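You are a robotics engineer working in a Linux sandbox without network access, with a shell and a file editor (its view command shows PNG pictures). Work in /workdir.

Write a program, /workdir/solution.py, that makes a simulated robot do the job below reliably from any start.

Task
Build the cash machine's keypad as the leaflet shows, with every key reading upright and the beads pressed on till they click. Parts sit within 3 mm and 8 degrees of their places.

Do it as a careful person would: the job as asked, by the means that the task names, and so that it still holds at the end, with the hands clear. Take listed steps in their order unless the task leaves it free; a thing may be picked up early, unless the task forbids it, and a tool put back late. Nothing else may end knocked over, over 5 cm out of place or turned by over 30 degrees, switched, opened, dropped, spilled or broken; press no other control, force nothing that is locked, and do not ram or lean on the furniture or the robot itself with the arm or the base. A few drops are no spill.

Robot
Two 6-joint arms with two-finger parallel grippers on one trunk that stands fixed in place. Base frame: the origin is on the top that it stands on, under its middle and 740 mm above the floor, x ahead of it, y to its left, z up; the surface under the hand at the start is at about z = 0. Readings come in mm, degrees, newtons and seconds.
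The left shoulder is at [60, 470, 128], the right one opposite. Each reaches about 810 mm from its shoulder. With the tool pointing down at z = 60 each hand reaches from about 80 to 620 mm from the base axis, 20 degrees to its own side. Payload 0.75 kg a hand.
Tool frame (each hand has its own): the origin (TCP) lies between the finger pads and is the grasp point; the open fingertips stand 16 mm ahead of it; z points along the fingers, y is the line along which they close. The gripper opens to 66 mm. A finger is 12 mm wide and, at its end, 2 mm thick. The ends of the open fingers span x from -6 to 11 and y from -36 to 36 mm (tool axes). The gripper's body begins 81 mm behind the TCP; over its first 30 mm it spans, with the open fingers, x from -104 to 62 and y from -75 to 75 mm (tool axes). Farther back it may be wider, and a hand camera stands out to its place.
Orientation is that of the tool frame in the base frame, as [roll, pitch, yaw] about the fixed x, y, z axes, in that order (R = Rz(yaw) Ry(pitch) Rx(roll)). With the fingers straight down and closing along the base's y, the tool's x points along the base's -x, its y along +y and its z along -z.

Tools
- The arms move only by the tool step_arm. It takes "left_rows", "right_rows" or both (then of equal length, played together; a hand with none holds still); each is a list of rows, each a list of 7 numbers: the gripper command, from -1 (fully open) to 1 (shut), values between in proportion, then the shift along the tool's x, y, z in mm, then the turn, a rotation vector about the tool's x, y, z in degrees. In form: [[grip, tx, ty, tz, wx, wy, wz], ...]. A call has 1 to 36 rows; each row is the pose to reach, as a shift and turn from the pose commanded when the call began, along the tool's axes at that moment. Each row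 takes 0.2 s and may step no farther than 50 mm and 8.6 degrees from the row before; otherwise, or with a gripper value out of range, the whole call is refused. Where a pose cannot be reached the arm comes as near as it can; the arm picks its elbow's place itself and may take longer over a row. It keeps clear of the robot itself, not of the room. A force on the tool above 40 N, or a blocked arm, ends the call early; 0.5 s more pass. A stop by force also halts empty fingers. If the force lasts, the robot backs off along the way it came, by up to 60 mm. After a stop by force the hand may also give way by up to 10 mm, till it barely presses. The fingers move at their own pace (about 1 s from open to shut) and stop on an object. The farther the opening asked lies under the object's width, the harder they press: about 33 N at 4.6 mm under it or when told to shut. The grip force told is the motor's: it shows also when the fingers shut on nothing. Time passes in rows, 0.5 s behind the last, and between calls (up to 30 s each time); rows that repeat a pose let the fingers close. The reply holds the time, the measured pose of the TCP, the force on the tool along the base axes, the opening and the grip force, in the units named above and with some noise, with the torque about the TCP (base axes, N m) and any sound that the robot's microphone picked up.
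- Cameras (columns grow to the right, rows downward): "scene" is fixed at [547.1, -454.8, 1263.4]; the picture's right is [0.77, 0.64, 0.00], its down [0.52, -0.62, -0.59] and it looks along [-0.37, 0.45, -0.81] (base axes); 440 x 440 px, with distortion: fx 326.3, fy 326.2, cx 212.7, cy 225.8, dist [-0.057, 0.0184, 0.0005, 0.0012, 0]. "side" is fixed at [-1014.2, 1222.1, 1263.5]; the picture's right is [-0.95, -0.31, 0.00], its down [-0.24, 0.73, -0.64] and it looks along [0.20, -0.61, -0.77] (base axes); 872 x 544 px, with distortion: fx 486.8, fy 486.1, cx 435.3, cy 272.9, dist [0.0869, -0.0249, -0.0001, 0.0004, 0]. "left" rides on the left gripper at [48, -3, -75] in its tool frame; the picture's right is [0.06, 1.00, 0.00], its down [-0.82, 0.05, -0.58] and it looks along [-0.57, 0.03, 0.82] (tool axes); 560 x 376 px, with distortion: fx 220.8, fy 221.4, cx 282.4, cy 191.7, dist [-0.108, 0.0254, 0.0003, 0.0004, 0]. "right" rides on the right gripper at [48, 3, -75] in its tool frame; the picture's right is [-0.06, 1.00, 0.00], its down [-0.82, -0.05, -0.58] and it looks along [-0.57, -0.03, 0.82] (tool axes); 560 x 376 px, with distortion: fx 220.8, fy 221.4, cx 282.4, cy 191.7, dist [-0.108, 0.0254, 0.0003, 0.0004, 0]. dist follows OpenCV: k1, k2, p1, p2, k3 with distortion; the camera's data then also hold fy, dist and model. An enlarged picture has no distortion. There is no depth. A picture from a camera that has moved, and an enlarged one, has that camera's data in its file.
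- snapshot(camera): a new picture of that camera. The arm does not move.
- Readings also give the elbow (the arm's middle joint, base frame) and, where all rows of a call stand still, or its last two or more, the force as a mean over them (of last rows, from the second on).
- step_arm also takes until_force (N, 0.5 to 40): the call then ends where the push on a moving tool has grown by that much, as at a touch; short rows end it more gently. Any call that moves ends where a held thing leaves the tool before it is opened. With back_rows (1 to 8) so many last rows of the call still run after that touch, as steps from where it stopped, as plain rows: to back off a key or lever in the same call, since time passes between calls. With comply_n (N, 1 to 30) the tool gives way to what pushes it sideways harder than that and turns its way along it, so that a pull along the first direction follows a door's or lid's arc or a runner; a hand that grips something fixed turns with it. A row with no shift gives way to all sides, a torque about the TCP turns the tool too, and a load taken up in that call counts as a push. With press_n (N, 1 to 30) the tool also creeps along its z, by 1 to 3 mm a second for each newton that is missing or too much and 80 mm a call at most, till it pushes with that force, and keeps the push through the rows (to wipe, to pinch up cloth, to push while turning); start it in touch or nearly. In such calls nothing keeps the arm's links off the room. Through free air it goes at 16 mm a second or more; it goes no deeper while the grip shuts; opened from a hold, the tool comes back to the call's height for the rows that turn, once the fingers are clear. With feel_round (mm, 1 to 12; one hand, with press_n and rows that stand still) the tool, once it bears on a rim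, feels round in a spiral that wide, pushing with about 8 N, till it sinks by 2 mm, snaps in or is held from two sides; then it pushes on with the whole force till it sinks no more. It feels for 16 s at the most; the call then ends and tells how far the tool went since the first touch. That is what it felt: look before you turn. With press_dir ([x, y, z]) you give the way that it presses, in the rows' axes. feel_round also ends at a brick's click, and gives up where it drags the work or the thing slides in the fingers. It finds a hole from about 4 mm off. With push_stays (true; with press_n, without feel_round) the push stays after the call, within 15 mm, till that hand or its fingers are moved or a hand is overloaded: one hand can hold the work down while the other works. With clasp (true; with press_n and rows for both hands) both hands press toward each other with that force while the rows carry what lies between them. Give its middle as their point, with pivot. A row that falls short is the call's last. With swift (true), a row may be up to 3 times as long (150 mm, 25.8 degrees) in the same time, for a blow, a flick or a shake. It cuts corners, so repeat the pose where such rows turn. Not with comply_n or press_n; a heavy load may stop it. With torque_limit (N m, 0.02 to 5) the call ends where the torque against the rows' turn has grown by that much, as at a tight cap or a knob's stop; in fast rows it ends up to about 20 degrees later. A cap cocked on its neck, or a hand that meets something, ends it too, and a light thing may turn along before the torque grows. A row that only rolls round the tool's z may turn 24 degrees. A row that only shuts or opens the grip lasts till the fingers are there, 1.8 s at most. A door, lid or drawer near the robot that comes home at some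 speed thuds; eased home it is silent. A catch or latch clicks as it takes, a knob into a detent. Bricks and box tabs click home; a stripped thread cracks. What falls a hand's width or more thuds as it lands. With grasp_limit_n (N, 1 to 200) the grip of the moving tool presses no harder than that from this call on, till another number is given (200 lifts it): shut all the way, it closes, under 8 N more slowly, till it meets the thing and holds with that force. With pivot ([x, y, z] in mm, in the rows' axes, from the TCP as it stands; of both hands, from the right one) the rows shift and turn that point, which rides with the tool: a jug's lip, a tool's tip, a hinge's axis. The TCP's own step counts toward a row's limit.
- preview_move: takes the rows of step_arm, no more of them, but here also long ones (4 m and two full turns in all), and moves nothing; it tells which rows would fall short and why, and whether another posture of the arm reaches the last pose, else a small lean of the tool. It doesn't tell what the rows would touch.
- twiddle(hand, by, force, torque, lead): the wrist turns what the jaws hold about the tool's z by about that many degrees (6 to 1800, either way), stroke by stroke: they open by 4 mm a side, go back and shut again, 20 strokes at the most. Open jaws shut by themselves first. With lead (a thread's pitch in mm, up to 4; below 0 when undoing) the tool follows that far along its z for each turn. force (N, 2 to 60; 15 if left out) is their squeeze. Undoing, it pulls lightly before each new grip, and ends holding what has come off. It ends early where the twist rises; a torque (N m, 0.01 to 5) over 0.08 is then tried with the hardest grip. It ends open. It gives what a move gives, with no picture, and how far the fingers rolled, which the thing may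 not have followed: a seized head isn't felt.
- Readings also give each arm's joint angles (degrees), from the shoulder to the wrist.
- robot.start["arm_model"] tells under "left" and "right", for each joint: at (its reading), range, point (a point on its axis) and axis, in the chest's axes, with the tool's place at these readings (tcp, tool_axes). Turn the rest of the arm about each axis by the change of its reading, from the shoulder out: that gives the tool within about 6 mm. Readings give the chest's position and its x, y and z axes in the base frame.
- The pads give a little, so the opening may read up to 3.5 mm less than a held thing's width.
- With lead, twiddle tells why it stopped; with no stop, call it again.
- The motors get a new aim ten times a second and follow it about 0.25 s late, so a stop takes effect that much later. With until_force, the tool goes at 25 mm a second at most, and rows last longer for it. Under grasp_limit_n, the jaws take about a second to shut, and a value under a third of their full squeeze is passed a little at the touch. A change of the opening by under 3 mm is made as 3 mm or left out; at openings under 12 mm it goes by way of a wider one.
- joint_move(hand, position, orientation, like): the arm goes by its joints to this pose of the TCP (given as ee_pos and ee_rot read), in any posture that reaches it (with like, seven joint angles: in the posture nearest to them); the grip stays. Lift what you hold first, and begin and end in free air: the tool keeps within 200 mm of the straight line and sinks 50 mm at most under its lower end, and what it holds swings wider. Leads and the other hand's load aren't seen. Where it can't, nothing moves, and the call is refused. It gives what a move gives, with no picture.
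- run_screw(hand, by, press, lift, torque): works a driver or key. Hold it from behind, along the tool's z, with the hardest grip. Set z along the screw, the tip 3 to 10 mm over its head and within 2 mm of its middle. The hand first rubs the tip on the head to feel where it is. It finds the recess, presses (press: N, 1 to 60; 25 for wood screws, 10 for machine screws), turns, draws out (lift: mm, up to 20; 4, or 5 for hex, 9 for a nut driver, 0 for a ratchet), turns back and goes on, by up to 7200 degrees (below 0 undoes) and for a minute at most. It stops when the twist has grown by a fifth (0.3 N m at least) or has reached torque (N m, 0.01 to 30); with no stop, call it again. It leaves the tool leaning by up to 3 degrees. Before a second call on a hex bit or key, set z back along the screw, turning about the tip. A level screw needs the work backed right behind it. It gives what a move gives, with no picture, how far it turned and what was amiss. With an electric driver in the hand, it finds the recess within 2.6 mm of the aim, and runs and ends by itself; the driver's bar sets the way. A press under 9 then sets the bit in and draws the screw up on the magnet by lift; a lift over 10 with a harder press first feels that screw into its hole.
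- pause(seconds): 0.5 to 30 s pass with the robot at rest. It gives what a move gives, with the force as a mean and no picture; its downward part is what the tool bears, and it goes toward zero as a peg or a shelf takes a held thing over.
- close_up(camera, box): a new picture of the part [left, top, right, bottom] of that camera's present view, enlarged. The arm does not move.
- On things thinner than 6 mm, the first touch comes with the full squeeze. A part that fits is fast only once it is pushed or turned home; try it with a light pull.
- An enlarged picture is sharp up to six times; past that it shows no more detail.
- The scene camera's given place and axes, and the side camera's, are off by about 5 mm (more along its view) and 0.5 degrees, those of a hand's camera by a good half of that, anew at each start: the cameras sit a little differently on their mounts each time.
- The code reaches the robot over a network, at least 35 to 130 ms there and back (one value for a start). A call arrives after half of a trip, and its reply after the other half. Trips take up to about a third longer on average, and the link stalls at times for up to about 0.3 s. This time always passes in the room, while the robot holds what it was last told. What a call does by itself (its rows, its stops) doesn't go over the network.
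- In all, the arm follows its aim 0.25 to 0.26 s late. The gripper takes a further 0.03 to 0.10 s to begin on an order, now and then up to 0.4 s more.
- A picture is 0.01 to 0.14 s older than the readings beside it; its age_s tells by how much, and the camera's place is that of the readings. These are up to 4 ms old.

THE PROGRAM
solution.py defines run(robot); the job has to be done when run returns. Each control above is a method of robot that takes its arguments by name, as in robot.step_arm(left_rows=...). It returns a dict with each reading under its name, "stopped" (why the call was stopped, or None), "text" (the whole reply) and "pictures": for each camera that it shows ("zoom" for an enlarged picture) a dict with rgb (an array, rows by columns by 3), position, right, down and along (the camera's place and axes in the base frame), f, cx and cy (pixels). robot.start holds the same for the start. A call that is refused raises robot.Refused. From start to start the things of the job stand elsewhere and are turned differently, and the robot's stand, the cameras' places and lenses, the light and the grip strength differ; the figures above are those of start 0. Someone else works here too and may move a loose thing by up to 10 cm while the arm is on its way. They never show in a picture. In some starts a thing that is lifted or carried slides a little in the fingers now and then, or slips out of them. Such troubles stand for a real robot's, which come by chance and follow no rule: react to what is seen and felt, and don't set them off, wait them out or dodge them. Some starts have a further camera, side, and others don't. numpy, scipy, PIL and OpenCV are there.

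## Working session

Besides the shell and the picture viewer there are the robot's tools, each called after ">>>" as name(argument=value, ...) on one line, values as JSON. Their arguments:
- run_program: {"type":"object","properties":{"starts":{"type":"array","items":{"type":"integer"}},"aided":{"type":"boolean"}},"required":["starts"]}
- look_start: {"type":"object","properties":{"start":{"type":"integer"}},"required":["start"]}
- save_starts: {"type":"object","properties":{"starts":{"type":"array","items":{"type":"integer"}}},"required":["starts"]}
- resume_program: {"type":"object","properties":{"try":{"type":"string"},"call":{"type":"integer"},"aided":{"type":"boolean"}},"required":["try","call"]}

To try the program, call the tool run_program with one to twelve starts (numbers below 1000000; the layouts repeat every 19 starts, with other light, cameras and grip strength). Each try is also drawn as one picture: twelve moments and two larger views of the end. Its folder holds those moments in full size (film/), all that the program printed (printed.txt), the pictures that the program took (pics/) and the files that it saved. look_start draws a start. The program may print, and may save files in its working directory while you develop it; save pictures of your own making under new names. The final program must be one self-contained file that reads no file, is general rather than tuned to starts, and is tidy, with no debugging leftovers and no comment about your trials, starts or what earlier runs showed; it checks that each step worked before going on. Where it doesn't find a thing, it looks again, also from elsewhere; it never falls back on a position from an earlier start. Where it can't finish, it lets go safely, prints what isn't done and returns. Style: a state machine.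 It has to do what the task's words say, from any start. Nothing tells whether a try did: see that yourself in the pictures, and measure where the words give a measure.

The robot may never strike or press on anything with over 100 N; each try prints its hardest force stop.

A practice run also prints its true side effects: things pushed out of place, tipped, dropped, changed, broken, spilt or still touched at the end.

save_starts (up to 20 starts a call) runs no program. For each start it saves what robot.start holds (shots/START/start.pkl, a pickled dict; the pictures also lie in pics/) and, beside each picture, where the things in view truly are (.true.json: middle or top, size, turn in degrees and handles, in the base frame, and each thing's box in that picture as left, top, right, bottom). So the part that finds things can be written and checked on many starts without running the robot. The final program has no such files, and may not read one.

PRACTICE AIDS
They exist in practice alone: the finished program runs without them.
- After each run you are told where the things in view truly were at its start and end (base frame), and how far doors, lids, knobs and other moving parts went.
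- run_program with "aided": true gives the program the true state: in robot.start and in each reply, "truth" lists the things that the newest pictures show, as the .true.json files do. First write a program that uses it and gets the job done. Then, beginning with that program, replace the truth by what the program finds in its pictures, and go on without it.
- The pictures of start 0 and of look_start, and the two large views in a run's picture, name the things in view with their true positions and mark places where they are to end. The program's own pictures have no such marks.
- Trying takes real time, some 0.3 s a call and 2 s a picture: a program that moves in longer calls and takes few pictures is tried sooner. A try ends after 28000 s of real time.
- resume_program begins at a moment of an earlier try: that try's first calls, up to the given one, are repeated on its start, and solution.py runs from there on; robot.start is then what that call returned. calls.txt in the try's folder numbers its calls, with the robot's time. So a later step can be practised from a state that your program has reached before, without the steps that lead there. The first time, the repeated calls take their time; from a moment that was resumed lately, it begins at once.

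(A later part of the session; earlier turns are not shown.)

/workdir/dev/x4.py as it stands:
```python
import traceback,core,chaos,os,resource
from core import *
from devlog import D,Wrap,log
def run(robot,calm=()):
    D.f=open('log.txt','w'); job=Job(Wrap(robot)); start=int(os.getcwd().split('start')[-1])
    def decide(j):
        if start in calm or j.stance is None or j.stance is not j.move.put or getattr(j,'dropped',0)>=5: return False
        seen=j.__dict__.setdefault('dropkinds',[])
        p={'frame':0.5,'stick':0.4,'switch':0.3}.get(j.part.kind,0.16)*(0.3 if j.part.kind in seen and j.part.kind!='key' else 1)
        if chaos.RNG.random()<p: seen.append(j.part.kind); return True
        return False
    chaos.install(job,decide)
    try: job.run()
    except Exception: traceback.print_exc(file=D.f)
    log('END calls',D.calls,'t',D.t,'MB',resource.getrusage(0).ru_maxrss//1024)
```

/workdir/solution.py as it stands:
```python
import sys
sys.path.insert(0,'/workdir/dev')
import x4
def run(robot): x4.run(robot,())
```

```bash
cd /workdir; cat src/l_scout.py
```

```text
# ---------------------------------------------------------------- learning what lies where

KIT = {"key": 9, "cancel": 1, "confirm": 1, "switch": 1, "stick": 1, "bead": 3, "frame": 1}
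CONVINCING = 0.42
SAME_SPOT = 18.0


class Scout:
    """Keeps the bench's list of parts true to what the cameras show."""

    def __init__(self, hands, bench):
        self.hands, self.bench = hands, bench
        self.rounds = 0
        self.red_spots = []

    def missing(self):
        return [kind for kind, count in KIT.items() if sum(part.kind == kind for part in self.bench.parts) < count]

    def survey(self):
        """Charts the bench anew; returns whether the mat and the base are known."""
        views = self.hands.survey((0, 45, -45)[self.rounds % 3])
        self.rounds += 1
        self.bench.map_plates([view for view in views if view.registered] or views)
        if self.bench.base is None:
            return False
        self.bench.map_loose_things(views)
        self.red_spots = self.bench.red_spots(views)
        log('  red spots', *self.red_spots)  #dbg
        return True

    def inspect_leads(self):
        """Looks closely at each unexplained patch until no part is missing."""
        visited = []
        while set(self.missing()) - {"frame"}:
            leads = [spot for spot, _ in self.bench.leads() if all(norm(spot - other) > SAME_SPOT for other in visited)]
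            if not leads:
                return
            busy = self.hands.busy
            here = busy.tool[:2, 3] if busy else np.zeros(2)
            spot = min(leads, key=lambda spot: norm(spot - here) + 300 * bool(busy and busy.sign * spot[1] < -20))
            visited.append(spot)
            self.identify(np.r_[spot, self.bench.ground(spot) + 10], True)

    def inspect_keypad(self):
        """Looks all over the base for parts that have fallen on it."""
        grid = [apply(self.bench.base, (x, y, 12)) for x, y in ((35, -60), (-35, -60), (-35, 0), (35, 0), (35, 60), (-35, 60))]
        for point in self.red_spots + grid:
            if set(self.missing()) - {"frame"}:
                self.identify(point)

    def relocate(self, part, fell=False):
        """Forgets a part and looks for it where it was last. On card its colour is no help, so its edges are traced."""
        self.bench.parts = [other for other in self.bench.parts if other is not part]
        middle = np.concatenate(part.solids()).mean(0)
        point = np.r_[middle[:2], self.bench.levels(middle)[0] + 10]
        self.bench.fallen = point if fell else None
        if part.kind != "frame":
            self.identify(point)
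        if part.kind == "frame" or part.kind != "bead" and self.bench.on_card(point, 70 * fell):
            for spin in (0, 60, 30):
                if part.kind in self.missing():
                    self._trace(part, point, spin)

    def _trace(self, lost, point, spin):
        views, wide = [], lost.kind == "frame"
        for bearing in range(spin, 360, 120):
            with contextlib.suppress(Trouble):
                toward = unit(turn(Z * bearing) @ X + (3 if wide else 1.2) * Z)
                views.append(self.hands.look_at(point, 70, toward, 120 * wide)[0 if wide else 1])
        if len(views) > 1:
            fit = fit_fallen(lost.kind, views, self.bench.terrain(caution=0), lost.pose)
            log('   traced', fit.support, fit.seen, fit.pose[:3, 3])  #dbg
            show(views[-1], lost.kind, fit.pose)  #dbg
            if fit.support > (0.52 if lost.kind == "stick" else 0.62) and fit.seen > 0.5:
                self.add(self._part_at(lost.kind, fit.pose, views, views))

    def add(self, part):
        """Enters a part that was seen, in place of what was known of it; returns False for a seated one."""
        for other in self.bench.parts:
            if other.seated and (other.kind == part.kind and norm(other.place - part.place) < 8 or other.name == part.name):
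                return False
        self.bench.parts = [other for other in self.bench.parts if other.seated or not (
            part.name and other.name == part.name or other.kind == part.kind and norm(other.place - part.place) < 14)]
        self.bench.parts.append(part)
        self.bench.explain(part)
        log('  found', part.kind, part.name, part.place, 'yaw', yaw_of(part.pose), 'tilt', angle(part.pose[:3, 2], Z))  #dbg
        return True

    def identify(self, point, charted=False):
        """Looks at a spot from up to three sides and enters the part that lies there; returns whether there is one."""
        log(' identify', point)  #dbg
        wides, closes, toward, levels = [], [], None, self.bench.levels(point)
        for _ in range(3):
            try:
                wide, close = self.hands.look_at(point, 45, toward)
            except Trouble:
                return False
            wides.append(wide)
            closes.append(close)
            keys = keys_in(close, point, 38)
            for key in keys:
                key.pose = at_rest([close], key.kind, key.pose, levels)
            if any([self.add(key) and norm((key.place - point)[:2]) < HALF[key.kind][0] + 8 for key in keys]):
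                return True
            show(close)  #dbg
            if charted and all(norm(spot - point[:2]) > SAME_SPOT for spot, _ in self.bench.leads()):
                return False
            if part := self._by_shape(wides, closes, point, levels):
                self.add(part)
                return True
            toward = unit(turn(Z * 120 * len(closes)) @ unit((closes[0].eye - point) * (1, 1, 0)) + 1.2 * Z)
        return False

    def _by_shape(self, wides, closes, point, levels):
        """The missing part that two of the views show best. Two from the same side count only as a last resort."""
        options, pairs = [], list(itertools.combinations(range(len(closes)), 2))
        apart = [(first, second) for first, second in pairs if angle(closes[first].eye - point, closes[second].eye - point) > 15]
        for kind, pair in itertools.product(set(self.missing()) - {"frame"}, apart or pairs[2:]):
            views = [(wides if kind == "stick" else closes)[index] for index in pair]
            merit, fit = fit_shape(kind, views, point, 45 if kind == "stick" else 20, levels)
            if merit > CONVINCING and all(norm(fit.pose[:3, 3] - part.place) > 15 for part in self.bench.parts):
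                options.append((merit, kind, fit.pose, views))
        log('   shapes', [(kind, round(merit, 2)) for merit, kind, _, _ in options])  #dbg
        if not options:
            return None
        _, kind, frame, views = max(options, key=lambda option: option[0])
        if kind == "stick":
            frame, views = self._look_across(frame, views, point, levels)
        show(views[-1], kind, frame)  #dbg
        return self._part_at(kind, frame, views, closes)

    def _part_at(self, kind, frame, views, closes):
        """The part whose outline has been fitted to some views, the right way up."""
        part = Part(kind, at_rest(views, kind, frame, self.bench.levels(frame[:3, 3])), None if kind in ("key", "bead") else kind)
        if kind in PEN_INSET:
            self._find_face(part, closes)
        if kind == "bead" and abs(part.pose[2, 2]) < 0.7:
            self._find_top(part, closes)
        return part

    def _look_across(self, frame, views, point, levels):
        """Looks at the stick from both its sides, which tells its ends and faces apart; returns its pose and all views."""
        looks, across = [], unit(np.cross(frame[:3, 0], Z))
        for side in (1, -1):
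            with contextlib.suppress(Trouble):
                looks.append(self.hands.look_at(apply(frame, TONGUE_MIDDLE), 60, unit(side * across + 1.3 * Z)))
        wides, views = views[:1] + [wide for wide, _ in looks], views + [close for _, close in looks]
        fits = [fit_stick(views, frame)]
        if fits[0].support < 0.75 and (rival := fit_shape("stick", wides, point, 45, levels)[1]):
            fits.append(fit_stick(views, rival.pose))
        return max(fits, key=lambda fit: fit.support).pose, views

    def _find_top(self, part, views):
        """Turns the pose of a bead that lies on its side so that the narrow face is at its top end."""
        evidence = narrow_end(views, part.pose)
        for side in (1, -1):
            if abs(evidence) < 0.1:
                evidence += self.look_for_top(part.pose, side * np.cross(part.pose[:3, 2], Z) + 2 * Z)
        log('   narrow end', evidence)  #dbg
        if evidence < 0:
            part.pose = part.pose @ OVER

    def look_for_top(self, frame, toward):
        """What one more look, from a direction, tells of a bead's narrow end."""
        with contextlib.suppress(Trouble):
            views = self.hands.look_at(frame[:3, 3], 26, unit(toward))[1:]
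            if fit := refit(views, "bead", frame, (5, 5, 5, 3, 3, 2)):
                return narrow_end(views, fit.pose)
        return 0.0

    def _find_face(self, part, views):
        """Turns the pose of a key whose face was not read so that its face is at the right end."""
        ends = [part.pose, part.pose @ OVER]

        def facing(view, end):
            return float(unit(view.eye - part.place) @ end[:3, 2])

        for end in ends:
            if abs(end[2, 2]) < 0.7 and max(facing(view, end) for view in views) < 0.55:
                with contextlib.suppress(Trouble):
                    views = views + [self.hands.look_at(part.place, 35, unit(end[:3, 2] + 0.9 * Z))[1]]
            for view in views:
                if facing(view, end) > 0.35 and (fit := refit([view], part.kind, end, (3, 3, 4, 2, 2, 2))):
                    score, name, frame = read_face(view, fit.pose, part.kind)
                    log('   face', name, score, facing(view, end))  #dbg
                    if score > 0.62:
                        part.pose, part.name = pose(part.place, frame[:3, :3]), name
                        return
        part.pose = min(ends, key=lambda end: max(facing(view, end) for view in views))
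```

```bash
cd /workdir; cp /tmp/solution_036.py solution.py; grep -nE "STATE|identify|shapes|found|NO MOVE|lead|TROUBLE|CHAOS" runs/037_start813/log.txt | cut -c1-170 | head -150
```

```text
41: identify [152.0 -128.0 10.0]
45:  found key 2 [150.0 -126.7 10.5] yaw 70.25 tilt 0.00
46: identify [204.0 -158.0 10.0]
50:  found key 7 [202.6 -157.4 10.5] yaw 179.55 tilt 0.00
51: identify [450.0 -90.0 18.0]
56:   shapes []
61:   shapes [('bead', np.float64(0.76))]
63:  found bead None [447.7 -89.9 15.5] yaw 42.78 tilt 0.00
64: identify [332.0 -450.0 18.0]
68:  found key 5 [328.7 -447.1 18.5] yaw -103.07 tilt 0.00
69: identify [208.0 -376.0 10.0]
73:  found confirm confirm [200.8 -374.9 15.7] yaw 18.84 tilt 10.54
74: identify [224.0 76.0 18.0]
78:  found key 8 [220.6 77.0 18.5] yaw 149.42 tilt 0.00
79: identify [232.0 248.0 18.0]
85:  found key 3 [229.4 249.0 18.5] yaw -141.19 tilt 0.00
86: identify [310.0 248.0 18.0]
91: identify [392.0 296.0 18.0]
95:  found key 4 [390.4 296.1 18.5] yaw -167.63 tilt 0.00
96: identify [444.0 302.0 18.0]
100:  found key 1 [442.5 301.4 18.5] yaw -0.50 tilt 0.00
101: identify [452.0 174.0 18.0]
106:   shapes []
111:   shapes [('key', np.float64(0.42))]
128:  found key None [444.2 161.8 12.5] yaw -3.21 tilt 91.41
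129: identify [404.0 162.0 18.0]
134:   shapes []
139:   shapes []
144:   shapes []
145: identify [382.0 162.0 18.0]
150:   shapes []
155:   shapes []
160:   shapes []
161: identify [302.0 230.0 18.0]
165:  found cancel cancel [299.5 229.1 18.5] yaw -139.85 tilt 0.00
166: identify [302.0 322.0 18.0]
170:  found key 6 [298.6 321.0 18.5] yaw -56.32 tilt 0.00
171: identify [454.0 114.0 18.0]
175:  found key 9 [452.5 115.2 18.5] yaw -160.76 tilt 0.00
176: identify [514.0 142.0 10.0]
181:   shapes []
186:   shapes [('switch', np.float64(0.45))]
188:  found switch switch [508.9 140.5 9.1] yaw 17.95 tilt 26.75
189: identify [498.0 54.0 10.0]
194: identify [520.0 50.0 10.0]
199:   shapes []
206:   shapes [('bead', np.float64(0.77))]
209:  found bead None [518.0 50.3 8.4] yaw -6.09 tilt 90.00
210: identify [432.0 50.0 18.0]
215:   shapes []
220:   shapes [('bead', np.float64(0.7))]
222:  found bead None [431.8 49.0 15.5] yaw 28.10 tilt 0.00
264: identify [378.0 164.0 18.0]
271:   shapes []
276:   shapes []
281:   shapes []
282: identify [400.0 162.0 18.0]
287:   shapes []
292:   shapes []
297:   shapes []
322:CHAOS drop switch [461.3 59.1 69.4]
323:TROUBLE chaos
327: identify [461.1 60.4 18.0]
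332:   shapes []
337:   shapes [('switch', np.float64(0.44))]
339:  found switch switch [473.6 70.1 14.0] yaw 71.34 tilt 0.00
381: identify [378.0 162.0 18.0]
388:   shapes []
393:   shapes []
398:   shapes []
399: identify [408.0 162.0 18.0]
404:   shapes []
409:   shapes []
414:   shapes []
415: identify [496.0 58.0 18.0]
422:   shapes []
427: identify [366.9 -121.8 44.0]
432:   shapes []
439:   shapes []
444:   shapes []
445: identify [296.9 -121.8 44.0]
450:   shapes []
455:   shapes []
460:   shapes []
461: identify [296.9 -61.8 44.0]
466:   shapes []
471:   shapes []
478:   shapes []
479: identify [366.9 -61.8 44.0]
484:   shapes []
489:   shapes []
494:   shapes []
495: identify [366.9 -1.8 44.0]
500:   shapes []
505:   shapes []
512:   shapes []
513: identify [296.9 -1.8 44.0]
518:   shapes []
523:   shapes []
530:   shapes []
582:NO MOVE stick []
623: identify [380.0 164.0 18.0]
630:   shapes []
635:   shapes []
640:   shapes []
641: identify [400.0 162.0 18.0]
646:   shapes []
651:   shapes []
656:   shapes []
657: identify [366.9 -121.8 44.0]
662:   shapes []
669:   shapes []
674:   shapes []
675: identify [296.9 -121.8 44.0]
680:   shapes []
685:   shapes []
690:   shapes []
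691: identify [296.9 -61.8 44.0]
696:   shapes []
701:   shapes []
708:   shapes []
709: identify [366.9 -61.8 44.0]
714:   shapes []
719:   shapes []
724:   shapes []
725: identify [366.9 -1.8 44.0]
730:   shapes []
735:   shapes []
742:   shapes []
743: identify [296.9 -1.8 44.0]
750:   shapes []
755:   shapes []
762:   shapes []
764:NO MOVE stick []
805: identify [378.0 164.0 18.0]
812:   shapes []
817:   shapes []
822:   shapes []
823: identify [400.0 162.0 18.0]
828:   shapes []
833:   shapes []
838:   shapes []
839: identify [366.9 -121.8 44.0]
844:   shapes []
851:   shapes []
856:   shapes []
857: identify [296.9 -121.8 44.0]
862:   shapes []
867:   shapes []
872:   shapes []
```

```bash
cd /workdir; cat src/h_bench.py
```

```text
# ---------------------------------------------------------------- the bench seen from above

class Chart:
    """A grid of cells over the bench; rows run along x."""

    LOW, HIGH = np.array([-60.0, -700]), np.array([760.0, 700])

    def __init__(self, cell):
        self.cell = cell
        self.shape = tuple(((self.HIGH - self.LOW) / cell).astype(int))

    def spots(self, cells):
        return self.LOW + self.cell * np.asarray(cells, float)

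    def cells(self, points):
        return np.round((np.asarray(points)[..., :2] - self.LOW) / self.cell).astype(int)

    def fill(self, image, points, value):
        cv2.fillConvexPoly(image, cv2.convexHull(self.cells(points)[:, ::-1].astype(np.int32)), value)

    def mask(self, *hulls):
        image = np.zeros(self.shape, np.uint8)
        for points in hulls:
            self.fill(image, points, 1)
        return image > 0

    def share(self, views, height, mask_of, screens=()):
        """For each cell, the share of the views that show mask_of(view) at that height over it."""
        total, weight = np.zeros((2,) + self.shape, np.float32)
        spots = self.spots(np.moveaxis(np.indices(self.shape), 0, -1))
        for view in views:
            rise = view.eye[2] - height
            distance = np.sqrt(((spots - view.eye[:2]) ** 2).sum(-1) + rise ** 2)
            near = distance < 1.7 * rise
            points = np.c_[spots[near], np.full(near.sum(), height)]
            uv = view.project(points)
            clear = view.free(uv) & (view.local(points)[:, 2] > 0.5 * distance[near])
            clear &= lookup(view.cover(*screens).astype(np.float32), uv) < 0.5
            trust = clear * (rise / distance[near]) ** 4
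            total[near] += trust * lookup(mask_of(view).astype(np.float32), uv)
            weight[near] += trust
        return total / (weight + 1e-3)


def find_mat(views, chart):
    """Low and high corner of the mat, or None."""
    green = morph(chart.share(views, MAT_TOP, lambda view: view.colours.mat) > 0.5, cv2.MORPH_OPEN, 3)
    if green.sum() * chart.cell ** 2 < 40000:
        return None
    spots = chart.spots(np.argwhere(green))
    limits = np.percentile(spots, [0.1, 99.9], axis=0)
    for axis, end, reach in itertools.product((0, 1), (0, 1), (6.0, 3.0)):
        ends = np.c_[limits, [MAT_TOP] * 2]
        ends[:, axis] = limits[end, axis]
        side = segment(*ends, np.eye(3)[axis] * (2 * end - 1), RISE, 4.0)
        moves = []
        for view in views:
            if (view.eye[axis] - limits[end, axis]) * (2 * end - 1) < 30:
                design, miss, found, _ = find_edges(view, np.eye(4), side, reach)
                found &= np.abs(design[:, 3 + axis]) > 0.6
                moves += list(miss[found] / design[found, 3 + axis])
        if len(moves) > 10:
            limits[end, axis] += np.median(moves)
    return limits


def find_plate(views, chart, card, holes, edges_of, heights):
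    """Fit of a card plate as large as the frame, with or without the key holes, in a chart of card colour."""
    reach = int(145 / chart.cell)
    spots = np.moveaxis(np.indices((2 * reach + 1,) * 2) - reach, 0, -1) * chart.cell
    padded = cv2.copyMakeBorder(card, *(reach,) * 4, cv2.BORDER_CONSTANT)
    guesses = []
    for yaw in range(-180, 180, 6):
        local = spots @ turn(Z * yaw)[:2, :2]
        outside = (np.abs(local) - HALF["frame"][:2]).max(-1)
        in_holes = np.any([(np.abs(local - seat[:2]) < HALF[kind_of(name)][:2] - 2).all(-1)
                           for name, seat in KEY_SEATS.items()], 0)
        body, rim = (outside < 0) & ~in_holes, (outside > 0) & (outside < 14)
        pattern = body / body.sum() - rim / rim.sum() + (-1 if holes else 1) * in_holes / in_holes.sum()
        score = cv2.matchTemplate(padded, pattern.astype(np.float32), cv2.TM_CCORR)
        guesses.append((score.max(), yaw, chart.spots(np.unravel_index(score.argmax(), score.shape))))
    _, yaw, spot = max(guesses, key=lambda guess: guess[0])
    views = sorted(views, key=lambda view: -view.free(view.project(apply(flat(*spot, 20), BASE_SOLID * 0.7))).sum()
                   * view.scale((*spot, 20)))[:5]
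    fits = [fit_edges(views, flat(*spot, height, yaw + half_turn), edges_of, (0.1, 0.1, 5, 6, 6, 0.4), (9, 5, 3, 1.5))
            for half_turn in (0, 180) for height in heights]
    return max(fits, key=lambda fit: fit.support)


def outside_plate(plate, place):
    """How far a place lies beyond the rim of the base or the frame."""
    return (np.abs(apply(inverse(plate), place)) - HALF["frame"])[:2].max()


def bright_card(view):
    colours = view.colours
    card = colours.warm & ~colours.yellow & ~colours.red & ~view.hidden
    return card & (colours.light > 0.7 * np.percentile(colours.light[card], 85)) if card.any() else card


def coloured(view):
    """Pixels that are neither mat nor table; the grey round the switch's red button counts with it."""
    colours = view.colours
    red = morph(colours.red & ~view.hidden, cv2.MORPH_OPEN, 1)
    return colours.warm | colours.lime | colours.black | morph(red, cv2.MORPH_DILATE, 5 * view.focal[0] / view.eye[2])


class Bench:
    """What is known of the bench. Its frame is the robot's, made square and level with the mat's ruling."""

    LEAFLET_GAP, LEAFLET_HALF, LEAFLET_SLOPE, LEAFLET_TOP = 38.0, 215.0, 1.88, 275.0

    def __init__(self):
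        self.lines = None
        self.mat = None
        self.base = None
        self.parts = []
        self.chart = Chart(2.0)
        self.unexplained = np.zeros(self.chart.shape, bool)
        self.clutter = np.zeros(self.chart.shape, np.float32)
        self.fallen = None

    def anchor(self, views, grids):
        """Places the mat's heavy lines where the read camera poses put them on average."""
        phases = [np.exp(2j * np.pi * (view.eye[:2] - grid[0][:2, 3] + grid[2]) / (5 * GRID))
                  for view, grid in zip(views, grids) if grid and None not in grid[2]]
        if phases:
            self.lines = np.angle(np.sum(phases, 0)) / (2 * np.pi) * 5 * GRID

    def register(self, arm, reading, view, grid):
        """Corrects a view's camera and the arm's calibration by the mat's ruling; returns whether it could."""
        expected = arm.calibration.true(reading) @ arm.mount
        view.camera = expected
        if grid is None or self.lines is None:
            return False
        camera, covariance, heavy = grid[0].copy(), grid[1], grid[2]
        doubt = moved_covariance(arm.calibration.doubt(reading), expected[:3, 3] - reading[:3, 3]) + covariance
        for axis in range(2):
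            offset = camera[axis, 3] + self.lines[axis] - expected[axis, 3]
            nearest = wrap(offset, GRID)
            counted = nearest if heavy[axis] is None else wrap(offset - heavy[axis], 5 * GRID)
            sure = doubt[3 + axis, 3 + axis] < 1.5 ** 2
            if sure and abs(counted - nearest) > 1:
                arm.calibration.loosen()
                return False
            if heavy[axis] is None and not sure:
                return False
            camera[axis, 3] = expected[axis, 3] + counted
        surprise = step_to(camera, expected)
        if surprise @ np.linalg.solve(doubt, surprise) > 60:
            arm.calibration.loosen()
            return False
        tool = camera @ inverse(arm.mount)
        arm.calibration.learn(reading, tool, moved_covariance(covariance, tool[:3, 3] - camera[:3, 3]))
        view.camera = arm.calibration.true(reading) @ arm.mount
        return True

    def top_plate(self):
        """Pose and edges of the frame if it is seated, else of the base; and the seated parts that stand above it."""
        frame = self.part("frame")
        if frame is None or not frame.seated:
            return self.base, base_edges, []
        return frame.pose, frame_edges, [solid for part in self.parts if part.seated and part.place[2] > frame.place[2] + 1
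                                         for solid in part.solids()]

    def fit_plate(self, views, screens, prior, reaches):
        """Fit of the keypad's top plate to those of its edges that the screens do not hide, or None."""
        plate, edges_of, standing = self.top_plate()
        views = [view.masked(morph(view.cover(*screens, *standing), cv2.MORPH_DILATE, 0.5 * view.scale(plate[:3, 3])))
                 for view in views]
        starts = [step_to(shifted(self.base, Z * (plate[2, 3] - BASE_TOP)), plate), *SIDE_STEPS / 2]
        fit = best_fit(views, plate, edges_of, prior, reaches, starts, 0.9)
        log('   plate', fit.support, fit.seen, step_to(fit.pose, plate))  #dbg
        show(views[0], 'base' if edges_of is base_edges else 'frame', fit.pose)  #dbg
        return fit if fit.support > 0.6 and fit.seen > 0.1 else None

    def register_by_plate(self, arm, view, screens):
        """Corrects a view's camera and the arm's calibration by the keypad's edges; returns whether it could."""
        fit = self.fit_plate([view], screens, (0.5, 0.5, 0.5, 3, 3, 1.5), (5, 3, 1.5, 1.0))
        if fit is None or fit.support < 0.7 or fit.seen < 0.2:
            return False
        tool = self.top_plate()[0] @ inverse(fit.pose) @ arm.tool
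        covariance = 9 * moved_covariance(fit.covariance, tool[:3, 3] - fit.pose[:3, 3])
        if norm(step_to(tool, arm.tool)) > 2:
            arm.calibration.loosen()
        arm.calibration.learn(arm.reading, tool, covariance)
        view.camera = arm.tool @ arm.mount
        return True

    def part(self, name):
        return next((part for part in self.parts if part.name == name), None)

    def on_keypad(self, place):
        return outside_plate(self.base, place) < 0

    def on_card(self, place, margin):
        """Whether a place is over the base or the frame, or within a margin of one."""
        plates = [self.base] + [part.pose for part in self.parts if part.kind == "frame"]
        return any(outside_plate(plate, place) < margin for plate in plates)

    def work_area(self, margin):
        (near, right), (far, left) = self.mat
        return self.chart.mask(np.array([(x, y) for x in (50, far + margin) for y in (right - margin, left + margin)]))

    def map_plates(self, views):
        """Finds the mat and the base if they are not known yet, and the frame while it is loose."""
        if self.mat is None:
            self.mat = find_mat(views, self.chart)
            if self.mat is None:
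                return
        coarse = Chart(4.0)
        card = coarse.share(views, BASE_TOP - 3, bright_card) * self.work_area(35)[::2, ::2][:coarse.shape[0]]
        frame = self.part("frame")
        if not (frame and frame.seated):
            free = card if self.base is None else card * ~coarse.mask(apply(self.base, BASE_SOLID))
            fit = find_plate(views, coarse, free, True, frame_edges, (FRAME_RACK + 3, MAT_TOP + 3))
            self.parts = [part for part in self.parts if part is not frame]
            if fit.support > 0.5:
                self.parts.append(Part("frame", fit.pose, "frame"))
                card *= ~coarse.mask(*self.parts[-1].solids())
        if self.base is None:
            fit = find_plate(views, coarse, card, False, base_edges, (BASE_TOP,))
            if fit.support > 0.65:
                self.base = flat(*fit.pose[:2, 3], BASE_TOP, yaw_of(fit.pose))

    def map_loose_things(self, views):
        """Charts where small things lie, and how high the large ones may be."""
        plates = [apply(self.base, BASE_SOLID)] + [part.solids()[0] for part in self.parts if part.kind == "frame"]
        shares = [self.chart.share(views, height, coloured, plates) for height in (8, 19)]
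        filled = morph(np.maximum(*shares) > 0.6, cv2.MORPH_CLOSE, 2) & (self.fixed_heights(self.chart) < 9)
        filled &= ~morph(self.chart.mask(*plates), cv2.MORPH_DILATE, 2)
        large = morph(filled, cv2.MORPH_OPEN, 14) & ~self.work_area(-25)
        for _ in range(4):
            large = morph(large, cv2.MORPH_DILATE, 1) & filled | large
        depth = cv2.distanceTransform(large.astype(np.uint8), cv2.DIST_L2, 3) * self.chart.cell
        self.clutter = np.where(large, np.minimum(18 + 2.0 * depth, 125), 0).astype(np.float32)
        self.unexplained = morph(filled & ~large & self.work_area(70), cv2.MORPH_OPEN, 1)
        for part in self.parts:
            self.explain(part)

    def red_spots(self, views):
        """Points on the base or the frame that show a red which no known part explains."""
        height = BASE_TOP + 11
        known = [part.solids()[0] for part in self.parts if part.kind in ("bead", "switch")]
        red = self.chart.share(views, height, lambda view: view.colours.red) > 0.4
        red &= ~morph(self.chart.mask(*known), cv2.MORPH_DILATE, 1)
        cells = cv2.connectedComponentsWithStats(morph(red, cv2.MORPH_OPEN, 1).astype(np.uint8))[3][1:, ::-1]
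        return [point for spot in self.chart.spots(cells) if self.on_card(point := np.r_[spot, height], 10)]

    def suspect(self, points):
        """Marks the bench under some points as taken by something unknown."""
        self.unexplained |= self.chart.mask(points) & (self.fixed_heights(self.chart) <= MAT_TOP)

    def explain(self, part):
        covered = self.chart.mask(*part.solids())
        self.unexplained &= ~morph(covered, cv2.MORPH_DILATE, 4)
        self.unexplained &= morph(self.unexplained, cv2.MORPH_OPEN, 2) | ~morph(covered, cv2.MORPH_DILATE, 10)

    def carve(self, view):
        """Clears the unexplained cells through which a view shows bare mat or table."""
        cells = np.argwhere(self.unexplained)
        spots = self.chart.spots(cells)
        points = np.c_[spots, self.ground(spots) + 5]
        uv, colours = view.project(points), view.colours
        table = colours.grey & ~morph(coloured(view), cv2.MORPH_DILATE, 4) & (colours.light < 250)
        bare = np.zeros(view.shape, bool)
        for mask, darkest in ((colours.mat, 0.4), (table, 0.7)):
            if mask.any():
                bare |= mask & (colours.light > darkest * np.median(colours.light[mask]))
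        bare = morph(bare, cv2.MORPH_OPEN, 2)
        near = np.linalg.norm(points - view.eye, axis=1) < 1.4 * view.eye[2]
        self.unexplained[tuple(cells[near & view.free(uv) & (lookup(bare.astype(np.float32), uv) > 0.5)].T)] = False

    def leads(self):
        """Middles of the unexplained patches, with their radii."""
        depth = cv2.distanceTransform(self.unexplained.astype(np.uint8), cv2.DIST_L2, 5)
        depth, leads = blur(depth, 1.0) * self.chart.cell, []
        while depth.max() > 3.0:
            row, column = np.unravel_index(depth.argmax(), depth.shape)
            leads.append((self.chart.spots((row, column)), float(depth.max())))
            cv2.circle(depth, (int(column), int(row)), int(max(depth.max() + 8, 15) / self.chart.cell), 0, -1)
        return leads

    def ground(self, spot):
        """Height of the mat or the table at a spot, or at several."""
        return MAT_TOP * ((spot[..., :2] > self.mat[0]) & (spot[..., :2] < self.mat[1])).all(-1)

    def levels(self, point):
        """Heights of the flat grounds on which a part near a point may lie, the likeliest first."""
        outside, frame = outside_plate(self.base, point), self.part("frame")
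        bench = list(dict.fromkeys(self.ground(point + np.r_[[0 * Z], 50 * CORNERS])))
        keypad = [BASE_TOP + FRAME_THICKNESS, BASE_TOP] if frame and frame.seated else [BASE_TOP, BASE_TOP - POCKET_DEPTH]
        if outside > 15:
            return [frame.place[2] + HALF["frame"][2]] + bench if self.on_card(point, 0) else bench
        return bench[:1] + keypad[:1] if outside > 0 else keypad

    def fixed_heights(self, chart):
        """Height chart of the robot's own feet, the mat, the leaflet and the base with its jig."""
        heights = np.zeros(chart.shape, np.float32)
        if self.base is not None:
            (near, right), (far, left) = self.mat
            chart.fill(heights, np.array([(near, right), (near, left), (far, right), (far, left)]), MAT_TOP)
            rows, columns = (chart.LOW[axis] + chart.cell * np.arange(chart.shape[axis]) for axis in range(2))
            wedge = np.clip((rows - far - self.LEAFLET_GAP) * self.LEAFLET_SLOPE, 0, self.LEAFLET_TOP)
            np.maximum(heights, wedge[:, None] * (np.abs(columns - self.base[1, 3]) < self.LEAFLET_HALF), out=heights)
            chart.fill(heights, apply(self.base, CORNERS * (85, 111, 0)), BASE_TOP - 8)
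            chart.fill(heights, apply(self.base, BASE_SOLID), BASE_TOP)
            chart.fill(heights, apply(self.base, POCKET_MIDDLE + CORNERS * (*POCKET_HALF, 0)), BASE_TOP - POCKET_DEPTH)
            for peg in PEGS:
                chart.fill(heights, apply(self.base, peg + ring(4, 0)), BASE_TOP + PEG_HEIGHT)
        for foot in SHOULDER.values():
            chart.fill(heights, foot + ring(108, 0, 24), 35)
            chart.fill(heights, foot + ring(68, 0, 24), 170)
        chart.fill(heights, ring(52, 0, 24), 25)
        chart.fill(heights, ring(36, 0, 24), 900)
        return heights

    def terrain(self, *without, caution=1.0):
        """All that stands on the bench, without some parts; with less caution the large things are taken to be lower."""
        chart = Chart(1.0)
        heights = self.fixed_heights(chart)
        others = np.maximum(self.clutter * caution, self.unexplained * np.float32(30 * (caution > 0)))
        np.maximum(heights, cv2.resize(others, chart.shape[::-1], interpolation=cv2.INTER_NEAREST), out=heights)
        things = np.zeros_like(heights)
        solids = [solid for part in self.parts if part not in without for solid in part.solids()]
        for solid in sorted(solids, key=lambda solid: solid[:, 2].max()):
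            chart.fill(things, solid, float(solid[:, 2].max()))
        np.maximum(heights, things, out=heights)
        if self.fallen is not None:
            heights += 35 * caution * chart.mask(self.fallen + ring(170, 0))
        return Terrain(chart, heights)


class Terrain:
    """The height of whatever stands on each spot of the bench."""

    def __init__(self, chart, heights):
        self.chart = chart
        self._spread = {0: heights}

    def heights(self, points, spread):
        """Greatest height within so many millimetres of each point."""
        if spread not in self._spread:
            self._spread[spread] = cv2.dilate(self._spread[0], disc(spread))
        cells = np.clip(self.chart.cells(points), 0, np.array(self.chart.shape) - 1)
        return self._spread[spread][cells[..., 0], cells[..., 1]]

    def clearance(self, points, spread, floor=0.0):
        return (points[..., 2] - np.maximum(self.heights(points, spread), floor)).min(-1)
```

```bash
cd /workdir; sed -n 101,160p runs/037_start813/log.txt | cut -c1-200; cat dev/pp.py | head -30; for k in stick switch key bead cancel confirm; do echo $k; grep -h "shapes \[(" runs/03[2-7]_start*/log.txt | grep -o "'$k', np.float64([0-9.]*" | sed 's/.*(//' | sort -n | awk '{a[NR]=$1} END{if(NR)print NR, a[1],a[int(NR*0.05)+1],a[int(NR*0.25)+1],a[int(NR/2)+1],a[NR]}'; done
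```

```text
 identify [452.0 174.0 18.0]
   berth 12 28 215
   err left 0 10 [-2.8 3.3 -1.3 5.1 1.4 -4.4] [-0.3 -0.9 -1.8]
   glance left True [-0.0 -0.1 -0.1 0.1 -0.2 -0.7] [-41.0 21.0 89.0 15.0 55.0 -50.0]
      pic 5 call 78
   shapes []
   berth 12 28 166
   err left 0 22 [-0.7 5.3 -3.5 2.9 0.8 -0.7] [0.8 -0.2 -3.1]
   glance left True [0.0 0.1 0.1 -0.6 -0.9 -0.3] [-39.0 38.0 60.0 -1.0 80.0 -160.0]
      pic 6 call 82
   shapes [('key', np.float64(0.42))]
      pic 7 call 82
   berth 12 28 69
   err left 0 8 [0.3 5.1 -5.5 3.3 2.5 -1.0] [1.6 0.3 -1.6]
   glance left True [-0.0 -0.0 0.0 -0.1 -0.1 -0.1] [-46.0 44.0 53.0 13.0 97.0 -137.0]
   refit key 0.60 1.00 0.85 [-3.0 0.8 2.3 -2.5 1.4 -3.1]
      pic 8 call 85
   face 7 0.54 0.36
   refit key 0.66 1.00 0.85 [5.3 -2.8 0.9 -0.3 3.7 2.1]
      pic 9 call 85
   face 1 0.25 0.57
   berth 12 28 271
   err left 0 35 [0.5 -1.8 -1.9 -0.1 3.2 2.9] [0.2 -0.2 2.5]
   glance left True [0.1 0.0 -0.1 -0.0 0.0 -0.1] [-22.0 18.0 103.0 -43.0 51.0 92.0]
   refit key 0.57 1.00 0.84 [-7.8 -1.5 0.4 -0.3 -1.8 1.2]
      pic 10 call 89
   face 5 0.19 0.78
  found key None [444.2 161.8 12.5] yaw -3.21 tilt 91.41
 identify [404.0 162.0 18.0]
   berth 12 28 104
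   err left 0 7 [1.1 -3.3 6.1 0.3 -1.9 -1.2] [-1.1 2.1 -0.6]
   glance left True [0.0 -0.0 -0.0 0.3 -0.0 -0.0] [-35.0 20.0 89.0 -22.0 69.0 91.0]
      pic 11 call 92
   shapes []
   berth 12 28 151
   err left 0 23 [-0.2 -1.5 -0.1 3.3 -0.3 -3.3] [0.8 0.1 1.5]
   glance left True [0.0 0.0 -0.0 0.1 -0.1 -0.0] [-51.0 12.0 103.0 19.0 51.0 -63.0]
      pic 12 call 96
   shapes []
   berth 12 28 165
   err left 0 22 [0.1 3.4 -5.2 0.4 2.6 -0.0] [0.8 -0.5 -0.4]
   glance left True [-0.0 -0.0 -0.1 0.2 0.1 -0.2] [-45.0 42.0 55.0 4.0 101.0 -166.0]
      pic 13 call 100
   shapes []
 identify [382.0 162.0 18.0]
   berth 12 28 53
   err left 0 3 [-0.4 -1.4 1.8 2.0 -2.3 -0.2] [0.3 0.3 0.1]
   glance left True [0.0 0.0 0.0 -0.1 -0.4 0.1] [-46.0 29.0 75.0 4.0 94.0 -167.0]
      pic 14 call 103
   shapes []
   berth 12 28 274
   err left 0 44 [-0.1 -0.5 -0.1 0.2 0.2 1.5] [0.0 -0.0 0.4]
   glance left True [0.0 0.0 0.0 -0.1 -0.2 -0.1] [-32.0 18.0 95.0 -23.0 66.0 96.0]
      pic 15 call 108
   shapes []
   berth 12 28 175
   err left 0 23 [0.1 -0.5 -0.7 1.2 0.9 -1.0] [0.5 0.2 0.8]
   glance left True [-0.0 0.0 -0.1 0.1 -0.0 -0.0] [-53.0 10.0 107.0 20.0 51.0 -66.0]
      pic 16 call 112
   shapes []
# python3 dev/pp.py cols width run:n,n,n run:n ...   -> v/a.png
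import sys; sys.path.insert(0,'/workdir/dev')
from devlog import *
ims,names=[],[]
for a in sys.argv[3:]:
    r,ns=a.split(':')
    for n in ns.split(','): ims.append(overlay(*load(r,n))); names.append(r+' '+n)
sheet(ims,int(sys.argv[1]),int(sys.argv[2]),names=names)
stick
52 0.42 0.43 0.54 0.63 0.83
switch
43 0.43 0.44 0.49 0.54 0.7
key
23 0.42 0.56 0.6 0.73 0.89
bead
119 0.53 0.62 0.7 0.73 0.86
cancel
confirm
```

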